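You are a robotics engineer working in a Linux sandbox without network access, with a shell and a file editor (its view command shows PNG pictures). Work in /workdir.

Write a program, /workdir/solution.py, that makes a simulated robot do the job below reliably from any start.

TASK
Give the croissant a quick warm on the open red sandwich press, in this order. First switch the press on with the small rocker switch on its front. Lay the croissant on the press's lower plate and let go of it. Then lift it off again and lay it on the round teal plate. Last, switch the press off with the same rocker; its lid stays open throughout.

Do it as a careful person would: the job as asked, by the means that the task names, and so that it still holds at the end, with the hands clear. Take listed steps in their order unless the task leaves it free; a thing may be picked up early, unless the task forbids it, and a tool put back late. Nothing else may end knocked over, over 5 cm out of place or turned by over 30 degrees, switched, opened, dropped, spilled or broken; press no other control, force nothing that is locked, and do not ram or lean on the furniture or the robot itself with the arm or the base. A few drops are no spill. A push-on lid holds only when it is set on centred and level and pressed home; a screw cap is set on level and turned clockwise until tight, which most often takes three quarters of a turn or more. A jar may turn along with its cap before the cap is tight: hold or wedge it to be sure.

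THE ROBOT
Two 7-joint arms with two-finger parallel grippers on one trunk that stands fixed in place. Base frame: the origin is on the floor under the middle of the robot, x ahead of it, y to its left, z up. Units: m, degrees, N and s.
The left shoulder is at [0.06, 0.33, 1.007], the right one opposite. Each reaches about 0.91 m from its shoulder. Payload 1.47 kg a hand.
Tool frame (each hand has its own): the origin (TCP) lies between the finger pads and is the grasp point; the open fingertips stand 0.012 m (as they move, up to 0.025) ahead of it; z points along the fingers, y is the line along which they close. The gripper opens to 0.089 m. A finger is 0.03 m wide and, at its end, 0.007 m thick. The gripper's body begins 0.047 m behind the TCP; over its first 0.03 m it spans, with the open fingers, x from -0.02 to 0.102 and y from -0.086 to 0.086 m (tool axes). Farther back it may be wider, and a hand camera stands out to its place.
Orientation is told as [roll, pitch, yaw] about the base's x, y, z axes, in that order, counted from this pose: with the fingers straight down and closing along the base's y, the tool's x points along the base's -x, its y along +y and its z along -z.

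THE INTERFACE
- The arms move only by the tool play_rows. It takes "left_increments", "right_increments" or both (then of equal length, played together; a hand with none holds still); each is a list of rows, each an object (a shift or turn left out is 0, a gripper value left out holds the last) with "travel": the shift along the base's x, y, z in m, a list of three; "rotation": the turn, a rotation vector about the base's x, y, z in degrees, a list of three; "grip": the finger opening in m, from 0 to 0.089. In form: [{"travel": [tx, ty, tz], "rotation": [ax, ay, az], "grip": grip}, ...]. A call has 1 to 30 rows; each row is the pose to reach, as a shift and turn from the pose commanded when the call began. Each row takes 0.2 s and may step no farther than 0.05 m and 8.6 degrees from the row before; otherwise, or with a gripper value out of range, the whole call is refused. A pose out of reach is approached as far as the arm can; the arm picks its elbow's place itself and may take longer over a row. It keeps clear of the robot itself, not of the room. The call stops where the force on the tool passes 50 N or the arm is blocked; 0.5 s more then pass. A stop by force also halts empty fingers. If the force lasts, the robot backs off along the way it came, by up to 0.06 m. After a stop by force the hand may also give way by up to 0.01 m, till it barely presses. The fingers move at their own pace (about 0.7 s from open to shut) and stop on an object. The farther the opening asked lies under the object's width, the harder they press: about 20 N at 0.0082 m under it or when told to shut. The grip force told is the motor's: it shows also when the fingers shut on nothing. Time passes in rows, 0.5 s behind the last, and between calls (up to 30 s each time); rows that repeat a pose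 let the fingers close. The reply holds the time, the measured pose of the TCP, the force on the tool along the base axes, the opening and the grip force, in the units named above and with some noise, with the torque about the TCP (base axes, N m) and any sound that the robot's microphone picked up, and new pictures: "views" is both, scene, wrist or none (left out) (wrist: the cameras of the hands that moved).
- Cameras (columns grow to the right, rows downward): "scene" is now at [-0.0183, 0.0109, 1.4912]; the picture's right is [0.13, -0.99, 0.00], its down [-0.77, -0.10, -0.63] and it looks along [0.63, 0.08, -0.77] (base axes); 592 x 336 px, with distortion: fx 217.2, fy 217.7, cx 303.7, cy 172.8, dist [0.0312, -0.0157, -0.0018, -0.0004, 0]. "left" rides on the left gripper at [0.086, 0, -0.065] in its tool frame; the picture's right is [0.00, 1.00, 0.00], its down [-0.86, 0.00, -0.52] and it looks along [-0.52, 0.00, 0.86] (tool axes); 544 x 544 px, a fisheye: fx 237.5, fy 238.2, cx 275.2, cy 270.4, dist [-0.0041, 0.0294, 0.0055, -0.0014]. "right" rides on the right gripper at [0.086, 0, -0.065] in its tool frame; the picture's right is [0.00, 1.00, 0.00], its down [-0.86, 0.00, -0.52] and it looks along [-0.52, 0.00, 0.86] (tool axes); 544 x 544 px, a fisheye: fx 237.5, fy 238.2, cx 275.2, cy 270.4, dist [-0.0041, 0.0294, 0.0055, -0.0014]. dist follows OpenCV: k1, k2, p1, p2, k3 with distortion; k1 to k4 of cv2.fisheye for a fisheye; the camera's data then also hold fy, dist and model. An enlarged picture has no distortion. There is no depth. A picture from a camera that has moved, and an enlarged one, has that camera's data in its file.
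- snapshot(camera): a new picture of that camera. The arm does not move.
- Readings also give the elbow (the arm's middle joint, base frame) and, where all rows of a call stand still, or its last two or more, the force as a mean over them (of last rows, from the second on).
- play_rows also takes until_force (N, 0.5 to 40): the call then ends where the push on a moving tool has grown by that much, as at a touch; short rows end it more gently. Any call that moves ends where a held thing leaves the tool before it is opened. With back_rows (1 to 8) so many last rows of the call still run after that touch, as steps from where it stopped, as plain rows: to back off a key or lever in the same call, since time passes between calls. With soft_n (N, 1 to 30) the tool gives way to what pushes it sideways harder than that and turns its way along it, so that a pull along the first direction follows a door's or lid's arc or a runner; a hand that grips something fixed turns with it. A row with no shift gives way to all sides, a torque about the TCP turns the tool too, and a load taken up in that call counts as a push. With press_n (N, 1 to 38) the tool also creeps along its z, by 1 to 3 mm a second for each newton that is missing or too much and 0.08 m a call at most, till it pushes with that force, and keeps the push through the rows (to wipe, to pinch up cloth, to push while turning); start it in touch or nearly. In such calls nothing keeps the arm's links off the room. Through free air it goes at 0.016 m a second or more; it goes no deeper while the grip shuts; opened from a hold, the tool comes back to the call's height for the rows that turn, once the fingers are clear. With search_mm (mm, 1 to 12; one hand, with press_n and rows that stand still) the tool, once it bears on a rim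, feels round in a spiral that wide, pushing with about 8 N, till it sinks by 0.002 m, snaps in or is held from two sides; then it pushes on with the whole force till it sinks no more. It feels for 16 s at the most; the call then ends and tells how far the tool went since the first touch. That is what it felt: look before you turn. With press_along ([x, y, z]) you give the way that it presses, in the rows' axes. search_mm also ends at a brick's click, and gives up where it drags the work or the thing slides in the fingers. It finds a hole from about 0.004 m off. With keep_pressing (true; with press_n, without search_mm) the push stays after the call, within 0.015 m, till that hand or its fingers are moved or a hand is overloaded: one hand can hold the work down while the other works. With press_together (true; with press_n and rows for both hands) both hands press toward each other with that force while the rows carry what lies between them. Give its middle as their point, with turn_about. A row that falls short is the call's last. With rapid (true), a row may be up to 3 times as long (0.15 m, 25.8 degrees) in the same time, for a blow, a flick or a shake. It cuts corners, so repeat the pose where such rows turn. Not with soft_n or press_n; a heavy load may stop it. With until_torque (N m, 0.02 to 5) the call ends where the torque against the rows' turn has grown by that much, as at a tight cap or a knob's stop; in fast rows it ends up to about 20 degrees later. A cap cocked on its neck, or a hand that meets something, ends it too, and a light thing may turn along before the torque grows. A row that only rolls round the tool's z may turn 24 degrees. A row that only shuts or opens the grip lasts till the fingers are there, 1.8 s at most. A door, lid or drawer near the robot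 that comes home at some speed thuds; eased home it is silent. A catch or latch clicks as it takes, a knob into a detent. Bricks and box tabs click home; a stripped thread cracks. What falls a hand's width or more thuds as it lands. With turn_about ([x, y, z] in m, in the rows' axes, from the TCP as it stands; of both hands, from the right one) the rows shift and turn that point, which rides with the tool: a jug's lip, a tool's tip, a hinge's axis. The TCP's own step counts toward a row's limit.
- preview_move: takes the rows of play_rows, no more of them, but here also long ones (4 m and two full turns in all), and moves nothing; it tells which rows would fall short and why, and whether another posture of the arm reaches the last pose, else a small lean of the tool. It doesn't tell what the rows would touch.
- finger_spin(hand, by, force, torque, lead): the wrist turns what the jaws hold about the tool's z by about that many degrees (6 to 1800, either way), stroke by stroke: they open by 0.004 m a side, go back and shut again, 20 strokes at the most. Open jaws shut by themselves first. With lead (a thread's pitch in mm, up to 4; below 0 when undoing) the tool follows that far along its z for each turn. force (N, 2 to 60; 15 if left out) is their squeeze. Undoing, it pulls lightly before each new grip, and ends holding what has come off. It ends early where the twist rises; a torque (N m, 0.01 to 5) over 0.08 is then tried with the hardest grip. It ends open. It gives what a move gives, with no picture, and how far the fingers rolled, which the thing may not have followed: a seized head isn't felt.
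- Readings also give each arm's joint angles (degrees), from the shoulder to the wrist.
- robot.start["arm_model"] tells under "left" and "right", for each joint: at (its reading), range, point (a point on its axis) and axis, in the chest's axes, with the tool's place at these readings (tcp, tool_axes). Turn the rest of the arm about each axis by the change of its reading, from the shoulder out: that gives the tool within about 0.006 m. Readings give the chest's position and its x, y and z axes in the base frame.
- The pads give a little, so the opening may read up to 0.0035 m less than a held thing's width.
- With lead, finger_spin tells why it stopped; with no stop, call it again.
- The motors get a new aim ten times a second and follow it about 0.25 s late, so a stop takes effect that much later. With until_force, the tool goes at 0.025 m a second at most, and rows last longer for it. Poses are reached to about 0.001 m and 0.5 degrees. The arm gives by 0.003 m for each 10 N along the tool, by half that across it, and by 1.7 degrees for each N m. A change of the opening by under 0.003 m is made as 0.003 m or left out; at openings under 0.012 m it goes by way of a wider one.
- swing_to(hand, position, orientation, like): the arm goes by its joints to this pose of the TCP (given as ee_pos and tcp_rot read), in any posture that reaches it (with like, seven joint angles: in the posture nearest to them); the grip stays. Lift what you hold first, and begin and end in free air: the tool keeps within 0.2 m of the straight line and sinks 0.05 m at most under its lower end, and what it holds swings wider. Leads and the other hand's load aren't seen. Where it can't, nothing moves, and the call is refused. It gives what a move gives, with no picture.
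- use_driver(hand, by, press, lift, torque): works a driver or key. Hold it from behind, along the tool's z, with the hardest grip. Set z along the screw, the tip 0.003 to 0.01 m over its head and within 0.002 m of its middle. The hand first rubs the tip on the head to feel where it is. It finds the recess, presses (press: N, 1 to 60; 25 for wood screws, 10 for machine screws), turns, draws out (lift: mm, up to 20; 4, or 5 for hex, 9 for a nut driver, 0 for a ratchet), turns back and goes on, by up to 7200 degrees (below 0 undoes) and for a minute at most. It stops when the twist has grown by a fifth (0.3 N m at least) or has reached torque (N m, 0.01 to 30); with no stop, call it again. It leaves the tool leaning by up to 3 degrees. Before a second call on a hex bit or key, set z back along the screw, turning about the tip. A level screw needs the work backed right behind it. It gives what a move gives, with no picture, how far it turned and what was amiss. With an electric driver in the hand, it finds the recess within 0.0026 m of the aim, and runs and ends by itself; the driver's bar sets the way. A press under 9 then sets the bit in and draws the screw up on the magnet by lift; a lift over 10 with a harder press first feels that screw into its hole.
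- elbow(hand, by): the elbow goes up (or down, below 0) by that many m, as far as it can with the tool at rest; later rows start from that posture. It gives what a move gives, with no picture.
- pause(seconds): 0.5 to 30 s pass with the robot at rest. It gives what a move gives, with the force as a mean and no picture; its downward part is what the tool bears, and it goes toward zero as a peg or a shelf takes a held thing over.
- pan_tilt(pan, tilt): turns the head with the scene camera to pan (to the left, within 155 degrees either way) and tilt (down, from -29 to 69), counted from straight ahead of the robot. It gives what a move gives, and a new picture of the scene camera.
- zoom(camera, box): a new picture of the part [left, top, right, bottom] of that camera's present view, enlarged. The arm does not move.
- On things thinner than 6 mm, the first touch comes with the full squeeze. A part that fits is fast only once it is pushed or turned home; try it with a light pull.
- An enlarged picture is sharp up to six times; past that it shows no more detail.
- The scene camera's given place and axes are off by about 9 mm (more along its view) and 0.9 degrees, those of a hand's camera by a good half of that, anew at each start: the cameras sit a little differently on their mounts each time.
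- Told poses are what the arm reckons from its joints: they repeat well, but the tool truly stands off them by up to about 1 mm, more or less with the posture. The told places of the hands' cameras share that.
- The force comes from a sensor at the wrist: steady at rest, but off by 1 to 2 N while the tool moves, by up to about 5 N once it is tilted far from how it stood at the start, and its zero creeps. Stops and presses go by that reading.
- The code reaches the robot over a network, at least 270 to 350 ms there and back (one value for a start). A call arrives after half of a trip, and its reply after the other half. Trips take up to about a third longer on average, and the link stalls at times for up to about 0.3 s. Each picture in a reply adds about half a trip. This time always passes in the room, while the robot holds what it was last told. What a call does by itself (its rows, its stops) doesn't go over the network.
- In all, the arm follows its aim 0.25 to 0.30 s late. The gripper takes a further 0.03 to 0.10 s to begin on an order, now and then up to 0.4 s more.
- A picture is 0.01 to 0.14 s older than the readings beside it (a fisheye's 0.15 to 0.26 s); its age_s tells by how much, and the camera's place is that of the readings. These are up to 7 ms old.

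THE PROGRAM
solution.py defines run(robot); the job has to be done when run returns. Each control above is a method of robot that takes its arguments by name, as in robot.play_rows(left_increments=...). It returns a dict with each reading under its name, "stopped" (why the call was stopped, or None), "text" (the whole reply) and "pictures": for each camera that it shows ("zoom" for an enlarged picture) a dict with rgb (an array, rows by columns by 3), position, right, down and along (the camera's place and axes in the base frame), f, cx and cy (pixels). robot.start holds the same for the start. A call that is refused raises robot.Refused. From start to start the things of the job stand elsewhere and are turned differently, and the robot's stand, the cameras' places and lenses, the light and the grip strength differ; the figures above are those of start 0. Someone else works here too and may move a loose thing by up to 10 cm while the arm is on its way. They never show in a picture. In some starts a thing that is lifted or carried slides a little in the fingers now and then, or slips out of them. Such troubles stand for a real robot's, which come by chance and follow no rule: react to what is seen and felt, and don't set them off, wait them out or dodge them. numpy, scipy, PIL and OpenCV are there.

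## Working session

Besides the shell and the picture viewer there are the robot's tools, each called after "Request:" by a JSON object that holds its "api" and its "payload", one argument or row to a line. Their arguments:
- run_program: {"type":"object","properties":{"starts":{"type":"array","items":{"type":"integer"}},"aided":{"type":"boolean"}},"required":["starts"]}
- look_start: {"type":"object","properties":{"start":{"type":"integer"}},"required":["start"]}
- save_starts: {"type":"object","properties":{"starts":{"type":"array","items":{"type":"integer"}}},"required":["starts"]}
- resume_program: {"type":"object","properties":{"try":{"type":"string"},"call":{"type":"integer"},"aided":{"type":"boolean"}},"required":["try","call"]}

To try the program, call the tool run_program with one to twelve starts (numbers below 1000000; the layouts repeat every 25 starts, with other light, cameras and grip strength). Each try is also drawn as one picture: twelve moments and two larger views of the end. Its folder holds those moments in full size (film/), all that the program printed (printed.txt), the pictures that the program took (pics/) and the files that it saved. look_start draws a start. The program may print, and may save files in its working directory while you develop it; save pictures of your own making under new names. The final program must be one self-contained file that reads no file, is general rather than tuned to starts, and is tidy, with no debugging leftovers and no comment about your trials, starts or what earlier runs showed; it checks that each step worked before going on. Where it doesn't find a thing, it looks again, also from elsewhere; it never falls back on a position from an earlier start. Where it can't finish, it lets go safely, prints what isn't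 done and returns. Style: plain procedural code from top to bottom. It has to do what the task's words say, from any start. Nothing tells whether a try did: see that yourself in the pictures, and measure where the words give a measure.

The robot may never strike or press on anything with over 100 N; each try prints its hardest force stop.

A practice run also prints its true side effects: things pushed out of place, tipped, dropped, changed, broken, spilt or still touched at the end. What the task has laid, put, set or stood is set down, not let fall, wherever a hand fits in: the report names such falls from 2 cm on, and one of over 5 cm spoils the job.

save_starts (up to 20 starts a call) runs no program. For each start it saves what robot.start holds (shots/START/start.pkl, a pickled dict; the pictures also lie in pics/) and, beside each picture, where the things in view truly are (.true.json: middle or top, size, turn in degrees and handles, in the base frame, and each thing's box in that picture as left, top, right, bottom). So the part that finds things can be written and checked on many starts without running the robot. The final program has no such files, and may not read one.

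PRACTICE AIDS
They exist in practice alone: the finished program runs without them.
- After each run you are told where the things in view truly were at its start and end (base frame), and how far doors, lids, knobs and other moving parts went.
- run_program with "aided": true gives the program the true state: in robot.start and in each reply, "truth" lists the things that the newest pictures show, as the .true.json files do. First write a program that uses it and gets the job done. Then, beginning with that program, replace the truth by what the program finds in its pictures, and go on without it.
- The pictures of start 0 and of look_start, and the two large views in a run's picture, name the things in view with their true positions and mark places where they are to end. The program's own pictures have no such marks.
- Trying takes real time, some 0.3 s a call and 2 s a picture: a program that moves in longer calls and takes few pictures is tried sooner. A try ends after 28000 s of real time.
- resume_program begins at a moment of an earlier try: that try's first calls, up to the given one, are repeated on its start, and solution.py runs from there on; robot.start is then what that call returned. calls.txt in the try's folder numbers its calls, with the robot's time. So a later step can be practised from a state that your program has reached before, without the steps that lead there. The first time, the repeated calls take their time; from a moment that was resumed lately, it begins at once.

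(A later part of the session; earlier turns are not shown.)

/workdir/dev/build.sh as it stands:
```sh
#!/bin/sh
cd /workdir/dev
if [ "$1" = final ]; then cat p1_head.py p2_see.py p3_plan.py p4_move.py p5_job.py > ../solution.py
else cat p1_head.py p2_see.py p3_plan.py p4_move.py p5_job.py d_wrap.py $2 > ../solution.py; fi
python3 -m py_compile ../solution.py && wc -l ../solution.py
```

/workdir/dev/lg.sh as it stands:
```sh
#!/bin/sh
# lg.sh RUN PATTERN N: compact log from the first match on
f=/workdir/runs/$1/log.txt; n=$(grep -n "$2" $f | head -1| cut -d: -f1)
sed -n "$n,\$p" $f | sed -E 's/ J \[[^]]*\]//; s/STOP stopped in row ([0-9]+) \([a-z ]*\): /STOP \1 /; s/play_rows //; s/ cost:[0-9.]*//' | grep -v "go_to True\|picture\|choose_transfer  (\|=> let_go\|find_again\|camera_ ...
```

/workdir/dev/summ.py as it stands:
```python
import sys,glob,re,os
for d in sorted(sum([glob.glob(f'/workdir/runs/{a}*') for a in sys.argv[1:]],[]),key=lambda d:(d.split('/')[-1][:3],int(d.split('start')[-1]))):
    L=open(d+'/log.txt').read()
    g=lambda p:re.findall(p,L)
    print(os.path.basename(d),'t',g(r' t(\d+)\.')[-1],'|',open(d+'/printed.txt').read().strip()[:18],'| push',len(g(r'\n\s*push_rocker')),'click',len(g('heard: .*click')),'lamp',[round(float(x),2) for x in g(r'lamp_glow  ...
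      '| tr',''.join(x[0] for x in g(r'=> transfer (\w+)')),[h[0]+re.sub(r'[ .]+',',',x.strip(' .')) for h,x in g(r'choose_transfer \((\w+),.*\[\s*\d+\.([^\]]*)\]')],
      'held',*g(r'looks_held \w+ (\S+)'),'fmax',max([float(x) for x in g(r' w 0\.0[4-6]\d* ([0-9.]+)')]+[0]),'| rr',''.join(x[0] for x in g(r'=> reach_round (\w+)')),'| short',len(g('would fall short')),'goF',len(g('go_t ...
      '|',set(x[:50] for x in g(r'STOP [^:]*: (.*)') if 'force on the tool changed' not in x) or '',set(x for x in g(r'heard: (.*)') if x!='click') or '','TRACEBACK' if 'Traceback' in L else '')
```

```bash
cd /workdir/dev; ./lg.sh 038_start417 DRAG 70 | grep -v "^track\|pause" | cut -c1-150
```

```text
DRAG
lay_croissant  plate_goals on_plate
transfer  plate_goals
=> choose_transfer None  
=> choose_transfer None  
draw_forward 
#17 t185.6 right n16 <[0.3798, -0.4201, 1.2195] [5, -45, 180]> F [0.2, 0.5, -0.2] w 0.0888 0.1  
#18 t186.7 swing_to right n0 <[0.3805, -0.4206, 1.2203] [5, -45, 180]> F [0.2, 0.1, 0.7] w 0.0888 0.1  
#20 t193.5 left n27 <[0.8289, 0.1083, 1.0853] [-1, -60, -180]> F [2.5, -0.7, -0.5] w 0.0888 0.0  
find_croissant {frame:<[0.8393, 0.0838, 0.9473] [180, 33, 0]> fit:0.5} ERR [-0.7, 0.8, 4.3] -0.5 
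#22 t196.2 left n1 <[0.8288, 0.1084, 1.0853] [-1, -60, -180]> F [2.6, -0.6, -0.5] w 0.0 22.7  
#24 t197.9 left n2 <[0.859, 0.0833, 1.0629] [0, -60, 180]> F [2.9, 0.0, 0.1] w 0.0 22.5 C[-19, 0, -120] y180 t30 foot0.883 
#25 t204.4 left n28 <[0.8578, 0.0841, 1.0219] [0, -60, 180]> F [2.6, -0.5, -0.4] w 0.0 22.4 C[-18, -1, -79] y180 t30 foot0.883 
#26 t209.7 left n28 <[0.859, 0.0836, 0.9922] [-1, -60, 180]> F [2.6, -0.5, -0.4] w 0.0 22.6 C[-24, -1, -56] y-180 t29 foot0.882 STOP 22 the force on t
#27 t213.6 left n18 <[0.8581, 0.0833, 0.9727] [0, -60, 180]> F [2.7, -0.6, -0.5] w 0.0 22.6 C[-37, -1, -42] y177 t39 foot0.889 STOP 15 the force on th
#28 t215.5 left n5 <[0.8587, 0.0837, 0.9695] [0, -60, 180]> F [2.8, -0.5, -0.5] w 0.0 22.0 C[-44, 0, -39] y174 t31 foot0.888 STOP 5 the force on the t
#29 t217.0 left n3 <[0.8573, 0.0836, 0.9666] [0, -60, 180]> F [2.9, -0.6, 0.1] w 0.0 22.0 C[-42, 0, -38] y174 t31 foot0.889 
#30 t223.5 left n28 <[0.7745, 0.0847, 0.966] [0, -60, 180]> F [2.8, -0.4, 0.0] w 0.0 22.4 C[-41, -4, -37] y-174 t31 foot0.889 
#31 t230.0 left n28 <[0.6918, 0.0845, 0.9665] [0, -60, 180]> F [2.9, -0.6, 0.0] w 0.0 22.1 C[-36, -18, -37] y-155 t31 foot0.888 
#32 t233.1 left n11 <[0.6582, 0.0847, 0.9664] [0, -60, 180]> F [3.2, -0.6, 0.5] w 0.0 22.3 C[-34, -23, -37] y-149 t30 foot0.889 
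#33 t237.2 left n11 <[0.6583, 0.0845, 1.0468] [0, -60, 180]> F [2.7, -0.6, -0.4] w 0.0 22.6 C[-34, -23, -118] y-149 t31 foot0.889 
#34 t238.8 left n1 <[0.6584, 0.0847, 1.0467] [0, -60, 180]> F [2.7, -0.7, -0.5] w 0.0888 0.1 C[-34, -23, -118] y-149 t31 foot0.889 
find_croissant {frame:<[0.6245, 0.0632, 0.927] [-150, 0, 0]> fit:0.3074} ERR [0.5, 1.2, -2.0] -0.5 
=> draw_forward True  
=> transfer False  
transfer  plate_goals
=> choose_transfer (left,262,<[0.8786, 0.1893, 0.933] [-160, 0, 0]>) [180.  49.   0.   0.] 
#38 t242.4 left n5 <[0.5989, 0.048, 0.9967] [31, -49, -180]> F [2.4, 0.6, 1.7] w 0.0888 0.0 C[29, -1, -68] y-149 t31 foot0.889 
find_croissant {frame:<[0.624, 0.0629, 0.927] [31, 0, 0]> fit:0.9517} ERR [-0.0, 0.9, -2.0] 0.1 
#40 t246.1 left n9 <[0.6063, 0.053, 0.9737] [31, -49, -180]> F [2.6, 0.2, 1.3] w 0.0888 0.0 C[20, -1, -45] y-149 t31 foot0.889 
#42 t250.4 left n14 <[0.6121, 0.0552, 0.9548] [31, -49, -180]> F [2.5, 0.1, 1.4] w 0.0888 0.1 C[14, 0, -26] y-149 t31 foot0.889 
#44 t254.7 left n14 <[0.6181, 0.0586, 0.9358] [31, -49, 180]> F [2.6, 0.1, 1.3] w 0.0888 0.1 C[7, 0, -7] y-149 t31 foot0.889 
=> reach_round True  
#46 t256.8 left n1 <[0.6178, 0.0582, 0.9365] [31, -49, 180]> F [2.3, 0.0, 3.0] w 0.0571 3.4 C[7, 0, -7] y-149 t31 foot0.889 
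=> squeeze True  
#49 t260.7 left n6 <[0.618, 0.0588, 0.9607] [31, -49, 180]> F [2.5, 0.0, 0.6] w 0.0571 2.7 C[8, 0, -7] y-149 t30 foot0.913 
looks_held True 0.98 
=> lift True  
carry_to  left 262 <[0.8786, 0.1893, 0.933] [-160, 0, 0]> plate_goals
#51 t266.3 left n20 <[0.872, 0.1869, 0.967] [20, -49, 180]> F [2.8, 0.2, 0.2] w 0.0571 2.4 C[8, 0, -10] y-159 t27 foot0.918 
=> carry_to None  
#53 t271.6 left n19 <[0.8716, 0.1869, 0.9441] [20, -49, 180]> F [2.4, 0.2, 0.6] w 0.0571 3.5 C[8, 0, -9] y-159 t26 foot0.897 STOP 19 the force on the 
=> set_down True  
#54 t273.1 left n1 <[0.8718, 0.1868, 0.9444] [20, -49, 180]> F [2.5, 0.0, 0.6] w 0.0888 0.1 C[8, -3, -9] y-159 t31 foot0.895 
#55 t275.8 left n9 <[0.8518, 0.1793, 1.0057] [20, -49, 180]> F [2.5, 0.1, 0.7] w 0.0888 0.0 C[29, -2, -71] y-159 t31 foot0.895 
find_croissant {frame:<[0.881, 0.1879, 0.933] [21, 0, 0]> fit:0.995} ERR [1.0, 0.9, -2.0] -0.3 
=> transfer True  
=> lay_croissant True  (2.7s)
switch_press  False
inspect_press  right -0.08925
#58 t283.6 left n28 <[0.4311, 0.3756, 1.1964] [-3, -45, -179]> F [2.4, 0.4, -0.5] w 0.0888 0.0  
#59 t285.1 left n3 <[0.3805, 0.4201, 1.2191] [-5, -45, 180]> F [2.3, -0.1, -0.8] w 0.0888 0.2  
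#60 t286.5 swing_to left n0 <[0.3805, 0.4197, 1.2196] [-5, -45, -180]> F [2.1, -0.1, -0.7] w 0.0888 0.1  
#62 t291.0 right n16 <[0.6278, -0.1889, 1.0399] [0, -40, 180]> F [0.4, 0.4, 0.1] w 0.0888 0.0  
find_press {frame:<[0.8685, -0.1017, -0.0] [0, 0, 0]> fit:0.8669888} ERR [-0.5, -1.7] 
find_rocker -0.109  
find_croissant {frame:<[0.877, 0.1823, 0.933] [-156, 0, 0]> fit:0.8723} ERR [-3.0, -4.7, -2.0] 3.2 
=> inspect_press pic  
push_rocker  right (0,25) [-0.131, -0.109, 0.935] 12
#64 t293.8 right n1 <[0.6278, -0.189, 1.04] [0, -40, 180]> F [0.1, 0.5, 0.1] w 0.0 19.6  
#66 t295.9 right n4 <[0.7131, -0.2101, 1.0169] [0, -25, -180]> F [0.0, 0.5, 0.5] w 0.0 19.5  
#67 t302.3 right n28 <[0.7132, -0.2106, 0.9608] [0, -25, 180]> F [0.2, 0.3, 0.1] w 0.0 19.2  
#68 t304.2 right n5 <[0.7126, -0.2103, 0.951] [0, -25, 180]> F [0.0, 0.1, 0.1] w 0.0 19.2  
#69 t309.3 right n26 <[0.7167, -0.2101, 0.9519] [0, -25, 180]> F [0.2, 0.4, 0.3] w 0.0 18.5   heard: click
#70 t310.4 right n1 <[0.7136, -0.2101, 0.9509] [0, -25, 180]> F [0.7, 0.0, 0.1] w 0.0 19.2  
#71 t312.7 right n7 <[0.712, -0.21, 1.0163] [0, -25, 180]> F [0.3, 0.3, 0.0] w 0.0 19.0  
```

```bash
cd /workdir/dev; ./build.sh dev
```

```text
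1239 ../solution.py
```

Request:
{"api": "run_program", "payload": {
  "starts": [510,511,512,514,515,516,517,518,519,520,521,522]
}}

```text
start 510: the program ran to its end; ended at 191 s after 96 calls; force stops 0; side effects: none; picture: runs/039_start510/film.png
truly, at the start (base frame, m): sandwich press switch middle [0.699, -0.21, 0.928], turned to -7.0 degrees (shut -7.0, open 7.0); croissant middle [0.601, -0.524, 0.927], turned 1.0 degrees; second sandwich press plate top [0.819, -0.1, 0.958], turned -90.0 degrees; teal plate middle [0.805, 0.192, 0.908], turned 176.0 degrees
truly, at the end (base frame, m): sandwich press switch middle [0.699, -0.21, 0.928], turned to -7.0 degrees (shut -7.0, open 7.0); croissant middle [0.804, 0.19, 0.933], turned 19.0 degrees; second sandwich press plate top [0.819, -0.1, 0.958], turned -90.0 degrees; teal plate middle [0.805, 0.192, 0.908], turned 176.0 degrees; toaster browning dial middle [0.672, 0.37, 0.938], turned to 100.0 degrees (shut 0.0, open 250.0); toaster lever middle [0.781, 0.4, 1.026], slid to -0.0 (shut 0.0, open 0.076)
truly, parts that move: sandwich press switch turns from -7 (shut) to 7 (open) degrees: -7 at the start, -7 to 7 on the way, -7 at the end; toaster browning dial turns from 0 (shut) to 250 (open) degrees: 100 at the start, 100 to 100 on the way, 100 at the end; toaster lever slides from 0 (shut) to 76 (open) mm: -0 at the start, -0 to -0 on the way, -0 at the end; toaster cancel button slides from 0 (shut) to 2 (open) mm: -0 at the start, -0 to -0 on the way, -0 at the end; sandwich press plate turns from 0 (shut) to 100 (open) degrees: 100 at the start, 100 to 100 on the way, 100 at the end; mini oven door turns from 0 (shut) to 88 (open) degrees: -0 at the start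, -0 to -0 on the way, -0 at the end; utensil drawer slides from 0 (shut) to 420 (open) mm: 0 at the start, 0 to 0 on the way, 0 at the end; napkin drawer slides from 0 (shut) to 420 (open) mm: -0 at the start, -0 to -0 on the way, -0 at the end
The croissant was warmed and lies on the teal plate; the press is off.

start 511: the program ran to its end; ended at 199 s after 101 calls; force stops 0; side effects: none; picture: runs/039_start511/film.png
truly, at the start (base frame, m): sandwich press switch middle [0.699, -0.16, 0.928], turned to -7.0 degrees (shut -7.0, open 7.0); croissant middle [0.527, -0.264, 0.927], turned 67.0 degrees; second sandwich press plate top [0.819, -0.05, 0.958], turned -90.0 degrees; teal plate middle [0.75, 0.23, 0.908], turned 90.0 degrees
truly, at the end (base frame, m): sandwich press switch middle [0.699, -0.16, 0.928], turned to -7.0 degrees (shut -7.0, open 7.0); croissant middle [0.751, 0.231, 0.933], turned 10.0 degrees; second sandwich press plate top [0.819, -0.05, 0.958], turned -90.0 degrees; teal plate middle [0.75, 0.23, 0.908], turned 90.0 degrees; toaster browning dial middle [0.671, 0.42, 0.938], turned to 100.0 degrees (shut 0.0, open 250.0); toaster cancel button middle [0.675, 0.48, 0.938], slid to -0.0 (shut 0.0, open 0.002); mini oven door middle [0.697, -0.661, 1.043], turned to -0.0 degrees (shut 0.0, open 88.0); toaster lever middle [0.781, 0.45, 1.026], slid to -0.0 (shut 0.0, open 0.076)
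truly, parts that move: sandwich press switch turns from -7 (shut) to 7 (open) degrees: -7 at the start, -7 to 7 on the way, -7 at the end; toaster browning dial turns from 0 (shut) to 250 (open) degrees: 100 at the start, 100 to 100 on the way, 100 at the end; toaster cancel button slides from 0 (shut) to 2 (open) mm: -0 at the start, -0 to -0 on the way, -0 at the end; toaster lever slides from 0 (shut) to 76 (open) mm: -0 at the start, -0 to -0 on the way, -0 at the end; mini oven door turns from 0 (shut) to 88 (open) degrees: -0 at the start, -0 to -0 on the way, -0 at the end; sandwich press plate turns from 0 (shut) to 100 (open) degrees: 100 at the start, 100 to 100 on the way, 100 at the end; napkin drawer slides from 0 (shut) to 420 (open) mm: -0 at the start, -0 to -0 on the way, -0 at the end
The croissant was warmed and lies on the teal plate; the press is off.

start 512: the program ran to its end; ended at 216 s after 113 calls; force stops 0; side effects: none; picture: runs/039_start512/film.png
truly, at the start (base frame, m): sandwich press switch middle [0.699, -0.16, 0.928], turned to -7.0 degrees (shut -7.0, open 7.0); croissant middle [0.55, -0.503, 0.927], turned -116.0 degrees; second sandwich press plate top [0.819, -0.05, 0.958], turned -90.0 degrees; teal plate middle [0.71, 0.23, 0.908], turned 97.0 degrees
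truly, at the end (base frame, m): sandwich press switch middle [0.699, -0.16, 0.928], turned to -7.0 degrees (shut -7.0, open 7.0); croissant middle [0.708, 0.226, 0.933], turned -139.0 degrees; second sandwich press plate top [0.819, -0.05, 0.958], turned -90.0 degrees; teal plate middle [0.71, 0.23, 0.908], turned 97.0 degrees; toaster browning dial middle [0.671, 0.42, 0.938], turned to 100.0 degrees (shut 0.0, open 250.0); toaster cancel button middle [0.675, 0.48, 0.938], slid to -0.0 (shut 0.0, open 0.002); mini oven door middle [0.697, -0.661, 1.043], turned to -0.0 degrees (shut 0.0, open 88.0); toaster lever middle [0.781, 0.45, 1.026], slid to -0.0 (shut 0.0, open 0.076)
truly, parts that move: sandwich press switch turns from -7 (shut) to 7 (open) degrees: -7 at the start, -7 to 7 on the way, -7 at the end; toaster browning dial turns from 0 (shut) to 250 (open) degrees: 100 at the start, 100 to 100 on the way, 100 at the end; toaster cancel button slides from 0 (shut) to 2 (open) mm: -0 at the start, -0 to -0 on the way, -0 at the end; toaster lever slides from 0 (shut) to 76 (open) mm: -0 at the start, -0 to -0 on the way, -0 at the end; mini oven door turns from 0 (shut) to 88 (open) degrees: -0 at the start, -0 to -0 on the way, -0 at the end; sandwich press plate turns from 0 (shut) to 100 (open) degrees: 100 at the start, 100 to 100 on the way, 100 at the end; utensil drawer slides from 0 (shut) to 420 (open) mm: 0 at the start, 0 to 0 on the way, 0 at the end; napkin drawer slides from 0 (shut) to 420 (open) mm: -0 at the start, -0 to -0 on the way, -0 at the end
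The croissant was warmed and lies on the teal plate; the press is off.

start 514: the program ran to its end; ended at 205 s after 102 calls; force stops 0; side effects: none; picture: runs/039_start514/film.png
truly, at the start (base frame, m): sandwich press switch middle [0.699, -0.16, 0.928], turned to -7.0 degrees (shut -7.0, open 7.0); croissant middle [0.633, -0.393, 0.927], turned 155.0 degrees; second sandwich press plate top [0.819, -0.05, 0.958], turned -90.0 degrees; teal plate middle [0.767, 0.244, 0.908], turned 93.0 degrees
truly, at the end (base frame, m): sandwich press switch middle [0.699, -0.16, 0.928], turned to -7.0 degrees (shut -7.0, open 7.0); croissant middle [0.768, 0.24, 0.933], turned -169.0 degrees; second sandwich press plate top [0.819, -0.05, 0.958], turned -90.0 degrees; teal plate middle [0.767, 0.244, 0.908], turned 93.0 degrees; toaster browning dial middle [0.671, 0.42, 0.938], turned to 100.0 degrees (shut 0.0, open 250.0); toaster cancel button middle [0.675, 0.48, 0.938], slid to -0.0 (shut 0.0, open 0.002); mini oven door middle [0.697, -0.661, 1.043], turned to -0.0 degrees (shut 0.0, open 88.0); toaster lever middle [0.781, 0.45, 1.026], slid to -0.0 (shut 0.0, open 0.076)
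truly, parts that move: sandwich press switch turns from -7 (shut) to 7 (open) degrees: -7 at the start, -7 to 7 on the way, -7 at the end; toaster browning dial turns from 0 (shut) to 250 (open) degrees: 100 at the start, 100 to 100 on the way, 100 at the end; toaster cancel button slides from 0 (shut) to 2 (open) mm: -0 at the start, -0 to -0 on the way, -0 at the end; toaster lever slides from 0 (shut) to 76 (open) mm: -0 at the start, -0 to -0 on the way, -0 at the end; mini oven door turns from 0 (shut) to 88 (open) degrees: -0 at the start, -0 to -0 on the way, -0 at the end; sandwich press plate turns from 0 (shut) to 100 (open) degrees: 100 at the start, 100 to 100 on the way, 100 at the end; utensil drawer slides from 0 (shut) to 420 (open) mm: 0 at the start, 0 to 0 on the way, 0 at the end; napkin drawer slides from 0 (shut) to 420 (open) mm: -0 at the start, -0 to -0 on the way, -0 at the end
The croissant was warmed and lies on the teal plate; the press is off.

start 515: the program ran to its end; ended at 198 s after 95 calls; force stops 0; side effects: none; picture: runs/039_start515/film.png
truly, at the start (base frame, m): sandwich press switch middle [0.699, -0.11, 0.928], turned to -7.0 degrees (shut -7.0, open 7.0); croissant middle [0.599, -0.334, 0.927], turned -178.0 degrees; second sandwich press plate top [0.819, 0.0, 0.958], turned -90.0 degrees; teal plate middle [0.707, 0.283, 0.908], turned -16.0 degrees
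truly, at the end (base frame, m): sandwich press switch middle [0.699, -0.11, 0.928], turned to -7.0 degrees (shut -7.0, open 7.0); croissant middle [0.705, 0.28, 0.933], turned -169.0 degrees; second sandwich press plate top [0.819, 0.0, 0.958], turned -90.0 degrees; teal plate middle [0.707, 0.283, 0.908], turned -16.0 degrees; toaster browning dial middle [0.671, 0.47, 0.938], turned to 100.0 degrees (shut 0.0, open 250.0); mini oven door middle [0.697, -0.611, 1.043], turned to -0.0 degrees (shut 0.0, open 88.0); toaster cancel button middle [0.675, 0.53, 0.938], slid to -0.0 (shut 0.0, open 0.002)
truly, parts that move: sandwich press switch turns from -7 (shut) to 7 (open) degrees: -7 at the start, -7 to 7 on the way, -7 at the end; toaster browning dial turns from 0 (shut) to 250 (open) degrees: 100 at the start, 100 to 100 on the way, 100 at the end; toaster cancel button slides from 0 (shut) to 2 (open) mm: -0 at the start, -0 to -0 on the way, -0 at the end; mini oven door turns from 0 (shut) to 88 (open) degrees: -0 at the start, -0 to -0 on the way, -0 at the end; toaster lever slides from 0 (shut) to 76 (open) mm: -0 at the start, -0 to -0 on the way, -0 at the end; sandwich press plate turns from 0 (shut) to 100 (open) degrees: 100 at the start, 100 to 100 on the way, 100 at the end; utensil drawer slides from 0 (shut) to 420 (open) mm: 0 at the start, 0 to 0 on the way, 0 at the end; napkin drawer slides from 0 (shut) to 420 (open) mm: -0 at the start, -0 to -0 on the way, -0 at the end
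The croissant was warmed and lies on the teal plate; the press is off.

start 516: the program ran to its end; ended at 191 s after 96 calls; force stops 0; side effects: none; picture: runs/039_start516/film.png
truly, at the start (base frame, m): sandwich press switch middle [0.699, -0.16, 0.928], turned to -7.0 degrees (shut -7.0, open 7.0); croissant middle [0.606, -0.265, 0.927], turned -68.0 degrees; second sandwich press plate top [0.819, -0.05, 0.958], turned -90.0 degrees; teal plate middle [0.677, 0.247, 0.908], turned -93.0 degrees
truly, at the end (base frame, m): sandwich press switch middle [0.699, -0.16, 0.928], turned to -7.0 degrees (shut -7.0, open 7.0); croissant middle [0.68, 0.248, 0.933], turned -11.0 degrees; second sandwich press plate top [0.819, -0.05, 0.958], turned -90.0 degrees; teal plate middle [0.677, 0.247, 0.908], turned -93.0 degrees; toaster browning dial middle [0.671, 0.42, 0.938], turned to 100.0 degrees (shut 0.0, open 250.0); toaster cancel button middle [0.675, 0.48, 0.938], slid to -0.0 (shut 0.0, open 0.002); mini oven door middle [0.697, -0.661, 1.043], turned to -0.0 degrees (shut 0.0, open 88.0); toaster lever middle [0.781, 0.45, 1.026], slid to -0.0 (shut 0.0, open 0.076)
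truly, parts that move: sandwich press switch turns from -7 (shut) to 7 (open) degrees: -7 at the start, -7 to 7 on the way, -7 at the end; toaster browning dial turns from 0 (shut) to 250 (open) degrees: 100 at the start, 100 to 100 on the way, 100 at the end; toaster lever slides from 0 (shut) to 76 (open) mm: -0 at the start, -0 to -0 on the way, -0 at the end; mini oven door turns from 0 (shut) to 88 (open) degrees: -0 at the start, -0 to -0 on the way, -0 at the end; toaster cancel button slides from 0 (shut) to 2 (open) mm: -0 at the start, -0 to -0 on the way, -0 at the end; sandwich press plate turns from 0 (shut) to 100 (open) degrees: 100 at the start, 100 to 100 on the way, 100 at the end; napkin drawer slides from 0 (shut) to 420 (open) mm: -0 at the start, -0 to -0 on the way, -0 at the end
The croissant was warmed and lies on the teal plate; the press is off.

start 517: the program ran to its end; ended at 231 s after 120 calls; force stops 0; side effects: none; picture: runs/039_start517/film.png
truly, at the start (base frame, m): sandwich press switch middle [0.749, -0.21, 0.928], turned to -7.0 degrees (shut -7.0, open 7.0); croissant middle [0.64, -0.24, 0.927], turned -106.0 degrees; second sandwich press plate top [0.869, -0.1, 0.958], turned -90.0 degrees; teal plate middle [0.878, 0.184, 0.908], turned 86.0 degrees
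truly, at the end (base frame, m): sandwich press switch middle [0.749, -0.21, 0.928], turned to -7.0 degrees (shut -7.0, open 7.0); croissant middle [0.875, 0.183, 0.933], turned 10.0 degrees; second sandwich press plate top [0.869, -0.1, 0.958], turned -90.0 degrees; teal plate middle [0.878, 0.184, 0.908], turned 86.0 degrees; toaster browning dial middle [0.721, 0.37, 0.938], turned to 100.0 degrees (shut 0.0, open 250.0); toaster cancel button middle [0.725, 0.43, 0.938], slid to -0.0 (shut 0.0, open 0.002)
truly, parts that move: sandwich press switch turns from -7 (shut) to 7 (open) degrees: -7 at the start, -7 to 7 on the way, -7 at the end; toaster browning dial turns from 0 (shut) to 250 (open) degrees: 100 at the start, 100 to 100 on the way, 100 at the end; toaster cancel button slides from 0 (shut) to 2 (open) mm: -0 at the start, -0 to -0 on the way, -0 at the end; toaster lever slides from 0 (shut) to 76 (open) mm: -0 at the start, -0 to -0 on the way, -0 at the end; sandwich press plate turns from 0 (shut) to 100 (open) degrees: 100 at the start, 100 to 100 on the way, 100 at the end; napkin drawer slides from 0 (shut) to 420 (open) mm: -0 at the start, -0 to -0 on the way, -0 at the end
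The croissant was warmed and lies on the teal plate; the press is off.

start 518: the program ran to its end; ended at 210 s after 99 calls; force stops 0; side effects: none; picture: runs/039_start518/film.png
truly, at the start (base frame, m): sandwich press switch middle [0.699, -0.11, 0.928], turned to -7.0 degrees (shut -7.0, open 7.0); croissant middle [0.569, -0.276, 0.927], turned -25.0 degrees; second sandwich press plate top [0.819, 0.0, 0.958], turned -90.0 degrees; teal plate middle [0.786, 0.278, 0.908], turned -169.0 degrees
truly, at the end (base frame, m): sandwich press switch middle [0.699, -0.11, 0.928], turned to -7.0 degrees (shut -7.0, open 7.0); croissant middle [0.786, 0.278, 0.933], turned 9.0 degrees; second sandwich press plate top [0.819, 0.0, 0.958], turned -90.0 degrees; teal plate middle [0.786, 0.278, 0.908], turned -169.0 degrees; toaster browning dial middle [0.672, 0.47, 0.938], turned to 100.0 degrees (shut 0.0, open 250.0); mini oven door middle [0.697, -0.611, 1.043], turned to -0.0 degrees (shut 0.0, open 88.0); toaster cancel button middle [0.675, 0.53, 0.938], slid to -0.0 (shut 0.0, open 0.002)
truly, parts that move: sandwich press switch turns from -7 (shut) to 7 (open) degrees: -7 at the start, -7 to 7 on the way, -7 at the end; toaster browning dial turns from 0 (shut) to 250 (open) degrees: 100 at the start, 100 to 100 on the way, 100 at the end; mini oven door turns from 0 (shut) to 88 (open) degrees: -0 at the start, -0 to -0 on the way, -0 at the end; toaster cancel button slides from 0 (shut) to 2 (open) mm: -0 at the start, -0 to -0 on the way, -0 at the end; toaster lever slides from 0 (shut) to 76 (open) mm: -0 at the start, -0 to -0 on the way, -0 at the end; sandwich press plate turns from 0 (shut) to 100 (open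) degrees: 100 at the start, 100 to 100 on the way, 100 at the end; napkin drawer slides from 0 (shut) to 420 (open) mm: -0 at the start, -0 to -0 on the way, -0 at the end
The croissant was warmed and lies on the teal plate; the press is off.

start 519: the program ran to its end; ended at 194 s after 95 calls; force stops 0; side effects: none; picture: runs/039_start519/film.png
truly, at the start (base frame, m): sandwich press switch middle [0.749, -0.16, 0.928], turned to -7.0 degrees (shut -7.0, open 7.0); croissant middle [0.931, -0.337, 0.927], turned 160.0 degrees; second sandwich press plate top [0.869, -0.05, 0.958], turned -90.0 degrees; teal plate middle [0.766, 0.242, 0.908], turned 82.0 degrees
truly, at the end (base frame, m): sandwich press switch middle [0.749, -0.16, 0.928], turned to -7.0 degrees (shut -7.0, open 7.0); croissant middle [0.766, 0.243, 0.933], turned 180.0 degrees; second sandwich press plate top [0.869, -0.05, 0.958], turned -90.0 degrees; teal plate middle [0.766, 0.242, 0.908], turned 82.0 degrees; toaster browning dial middle [0.721, 0.42, 0.938], turned to 100.0 degrees (shut 0.0, open 250.0); toaster cancel button middle [0.725, 0.48, 0.938], slid to -0.0 (shut 0.0, open 0.002)
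truly, parts that move: sandwich press switch turns from -7 (shut) to 7 (open) degrees: -7 at the start, -7 to 7 on the way, -7 at the end; toaster browning dial turns from 0 (shut) to 250 (open) degrees: 100 at the start, 100 to 100 on the way, 100 at the end; toaster cancel button slides from 0 (shut) to 2 (open) mm: -0 at the start, -0 to -0 on the way, -0 at the end; toaster lever slides from 0 (shut) to 76 (open) mm: -0 at the start, -0 to -0 on the way, -0 at the end; sandwich press plate turns from 0 (shut) to 100 (open) degrees: 100 at the start, 100 to 100 on the way, 100 at the end; mini oven door turns from 0 (shut) to 88 (open) degrees: -0 at the start, -0 to -0 on the way, -0 at the end; napkin drawer slides from 0 (shut) to 420 (open) mm: -0 at the start, -0 to -0 on the way, -0 at the end
The croissant was warmed and lies on the teal plate; the press is off.

start 520: the program ran to its end; ended at 230 s after 124 calls; force stops 0; side effects: none; picture: runs/039_start520/film.png
truly, at the start (base frame, m): sandwich press switch middle [0.699, -0.11, 0.928], turned to -7.0 degrees (shut -7.0, open 7.0); croissant middle [0.614, -0.371, 0.927], turned -58.0 degrees; second sandwich press plate top [0.819, 0.0, 0.958], turned -90.0 degrees; teal plate middle [0.734, 0.289, 0.908], turned 173.0 degrees
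truly, at the end (base frame, m): sandwich press switch middle [0.699, -0.11, 0.928], turned to -7.0 degrees (shut -7.0, open 7.0); croissant middle [0.736, 0.288, 0.933], turned 10.0 degrees; second sandwich press plate top [0.819, 0.0, 0.958], turned -90.0 degrees; teal plate middle [0.734, 0.289, 0.908], turned 173.0 degrees; toaster browning dial middle [0.671, 0.47, 0.938], turned to 100.0 degrees (shut 0.0, open 250.0); mini oven door middle [0.697, -0.611, 1.043], turned to -0.0 degrees (shut 0.0, open 88.0); toaster cancel button middle [0.675, 0.53, 0.938], slid to -0.0 (shut 0.0, open 0.002)
truly, parts that move: sandwich press switch turns from -7 (shut) to 7 (open) degrees: -7 at the start, -7 to 7 on the way, -7 at the end; toaster browning dial turns from 0 (shut) to 250 (open) degrees: 100 at the start, 100 to 100 on the way, 100 at the end; toaster cancel button slides from 0 (shut) to 2 (open) mm: -0 at the start, -0 to -0 on the way, -0 at the end; mini oven door turns from 0 (shut) to 88 (open) degrees: -0 at the start, -0 to -0 on the way, -0 at the end; toaster lever slides from 0 (shut) to 76 (open) mm: -0 at the start, -0 to -0 on the way, -0 at the end; sandwich press plate turns from 0 (shut) to 100 (open) degrees: 100 at the start, 100 to 100 on the way, 100 at the end; utensil drawer slides from 0 (shut) to 420 (open) mm: 0 at the start, 0 to 0 on the way, 0 at the end; napkin drawer slides from 0 (shut) to 420 (open) mm: -0 at the start, -0 to -0 on the way, -0 at the end
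The croissant was warmed and lies on the teal plate; the press is off.

start 521: the program ran to its end; ended at 171 s after 90 calls; force stops 0; side effects: none; picture: runs/039_start521/film.png
truly, at the start (base frame, m): sandwich press switch middle [0.749, -0.16, 0.928], turned to -7.0 degrees (shut -7.0, open 7.0); croissant middle [0.855, -0.304, 0.927], turned 39.0 degrees; second sandwich press plate top [0.869, -0.05, 0.958], turned -90.0 degrees; teal plate middle [0.678, 0.23, 0.908], turned 15.0 degrees
truly, at the end (base frame, m): sandwich press switch middle [0.749, -0.16, 0.928], turned to -7.0 degrees (shut -7.0, open 7.0); croissant middle [0.679, 0.232, 0.933], turned 39.0 degrees; second sandwich press plate top [0.869, -0.05, 0.958], turned -90.0 degrees; teal plate middle [0.678, 0.23, 0.908], turned 15.0 degrees; toaster browning dial middle [0.721, 0.42, 0.938], turned to 100.0 degrees (shut 0.0, open 250.0); toaster cancel button middle [0.725, 0.48, 0.938], slid to -0.0 (shut 0.0, open 0.002)
truly, parts that move: sandwich press switch turns from -7 (shut) to 7 (open) degrees: -7 at the start, -7 to 7 on the way, -7 at the end; toaster browning dial turns from 0 (shut) to 250 (open) degrees: 100 at the start, 100 to 100 on the way, 100 at the end; toaster lever slides from 0 (shut) to 76 (open) mm: -0 at the start, -0 to -0 on the way, -0 at the end; toaster cancel button slides from 0 (shut) to 2 (open) mm: -0 at the start, -0 to -0 on the way, -0 at the end; sandwich press plate turns from 0 (shut) to 100 (open) degrees: 100 at the start, 100 to 100 on the way, 100 at the end; mini oven door turns from 0 (shut) to 88 (open) degrees: -0 at the start, -0 to -0 on the way, -0 at the end; napkin drawer slides from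 0 (shut) to 420 (open) mm: -0 at the start, -0 to -0 on the way, -0 at the end
The croissant was warmed and lies on the teal plate; the press is off.

start 522: the program ran to its end; ended at 192 s after 95 calls; force stops 0; side effects: none; picture: runs/039_start522/film.png
truly, at the start (base frame, m): sandwich press switch middle [0.699, -0.11, 0.928], turned to -7.0 degrees (shut -7.0, open 7.0); croissant middle [0.607, -0.124, 0.927], turned 109.0 degrees; second sandwich press plate top [0.819, 0.0, 0.958], turned -90.0 degrees; teal plate middle [0.789, 0.294, 0.908], turned -7.0 degrees
truly, at the end (base frame, m): sandwich press switch middle [0.699, -0.11, 0.928], turned to -7.0 degrees (shut -7.0, open 7.0); croissant middle [0.788, 0.291, 0.933], turned -159.0 degrees; second sandwich press plate top [0.819, 0.0, 0.958], turned -90.0 degrees; teal plate middle [0.789, 0.294, 0.908], turned -7.0 degrees; toaster browning dial middle [0.672, 0.47, 0.938], turned to 100.0 degrees (shut 0.0, open 250.0); mini oven door middle [0.697, -0.611, 1.043], turned to -0.0 degrees (shut 0.0, open 88.0); toaster cancel button middle [0.675, 0.53, 0.938], slid to -0.0 (shut 0.0, open 0.002)
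truly, parts that move: sandwich press switch turns from -7 (shut) to 7 (open) degrees: -7 at the start, -7 to 7 on the way, -7 at the end; toaster browning dial turns from 0 (shut) to 250 (open) degrees: 100 at the start, 100 to 100 on the way, 100 at the end; mini oven door turns from 0 (shut) to 88 (open) degrees: -0 at the start, -0 to -0 on the way, -0 at the end; toaster cancel button slides from 0 (shut) to 2 (open) mm: -0 at the start, -0 to -0 on the way, -0 at the end; toaster lever slides from 0 (shut) to 76 (open) mm: -0 at the start, -0 to -0 on the way, -0 at the end; sandwich press plate turns from 0 (shut) to 100 (open) degrees: 100 at the start, 100 to 100 on the way, 100 at the end; napkin drawer slides from 0 (shut) to 420 (open) mm: -0 at the start, -0 to -0 on the way, -0 at the end
The croissant was warmed and lies on the teal plate; the press is off.
```

```bash
cd /workdir/dev; python3 summ.py 039 | cut -c1-300
```

```text
039_start510 t 191 | The croissant was  | push 2 click 2 lamp [0.31, 0.01] | tr TT ['r42,0,0', 'l49,0,0'] held 0.99 0.99 fmax 3.4 | rr TT | short 0 goF 0 ref 0 surv 1 regoal 0 |   
039_start511 t 198 | The croissant was  | push 2 click 2 lamp [0.5, 0.01] | tr FTT ['r35,0,0', 'r35,0,0', 'l49,0,0'] held 0.98 0.98 fmax 3.6 | rr FTT | short 0 goF 0 ref 0 surv 1 regoal 0 |   
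039_start512 t 215 | The croissant was  | push 2 click 2 lamp [0.35, 0.02] | tr FTT ['r42,0,0', 'r42,0,0', 'r49,0,0'] held 0.98 0.44 0.44 0.44 0.44 0.97 0.98 fmax 4.5 | rr TTT | short 0 goF 0 ref 0 surv 1 regoal 0 | {'the held thing left the tool; the commanded pose i'}  
039_start514 t 205 | The croissant was  | push 2 click 2 lamp [0.58, 0.0] | tr FTT ['r42,0,0', 'r42,0,0', 'l49,0,0'] held 0.99 0.99 fmax 3.6 | rr FTT | short 0 goF 0 ref 0 surv 1 regoal 0 |   
039_start515 t 198 | The croissant was  | push 2 click 2 lamp [0.43, 0.0] | tr TT ['r42,0,0', 'l42,0,0'] held 0.99 0.98 fmax 4.0 | rr TT | short 0 goF 0 ref 0 surv 1 regoal 0 |   
039_start516 t 190 | The croissant was  | push 2 click 2 lamp [0.54, 0.03] | tr TT ['l42,0,0', 'l42,0,0'] held 0.99 0.99 fmax 4.5 | rr TT | short 0 goF 0 ref 0 surv 1 regoal 0 |   
039_start517 t 230 | The croissant was  | push 2 click 2 lamp [0.41, 0.01] | tr FTT ['l49,10,0', 'l55,0,0', 'l55,0,0'] held 0.98 0.75 0.75 0.75 0.75 0.97 0.98 fmax 3.8 | rr TTT | short 0 goF 0 ref 0 surv 1 regoal 0 |   
039_start518 t 210 | The croissant was  | push 2 click 2 lamp [0.4, 0.01] | tr TT ['l42,0,0', 'l42,0,0'] held 0.98 0.98 fmax 3.8 | rr TT | short 0 goF 0 ref 0 surv 1 regoal 0 |   
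039_start519 t 194 | The croissant was  | push 2 click 2 lamp [0.3, 0.02] | tr TT ['r55,10,0', 'l55,0,0'] held 0.98 0.98 fmax 3.1 | rr TT | short 0 goF 0 ref 0 surv 1 regoal 0 |   
039_start520 t 229 | The croissant was  | push 2 click 2 lamp [0.47, 0.01] | tr FFTT ['r42,0,0', 'l42,0,0', 'l42,0,0', 'l42,0,0'] held 0.99 0.37 0.37 0.37 0.37 0.99 0.99 fmax 3.9 | rr TFTT | short 0 goF 0 ref 0 surv 1 regoal 0 | {'the held thing left the tool; the commanded pose i'}  
039_start521 t 171 | The croissant was  | push 2 click 2 lamp [0.42, 0.01] | tr TT ['r49,-10,0', 'r49,0,0'] held 0.98 0.98 fmax 11.1 | rr TT | short 0 goF 0 ref 0 surv 1 regoal 0 | {'the held thing left the tool; the commanded pose i'}  
039_start522 t 191 | The croissant was  | push 2 click 2 lamp [0.5, 0.01] | tr TT ['l42,0,0', 'l42,0,0'] held 0.94 0.99 fmax 3.6 | rr TT | short 0 goF 0 ref 0 surv 1 regoal 0 |   
```

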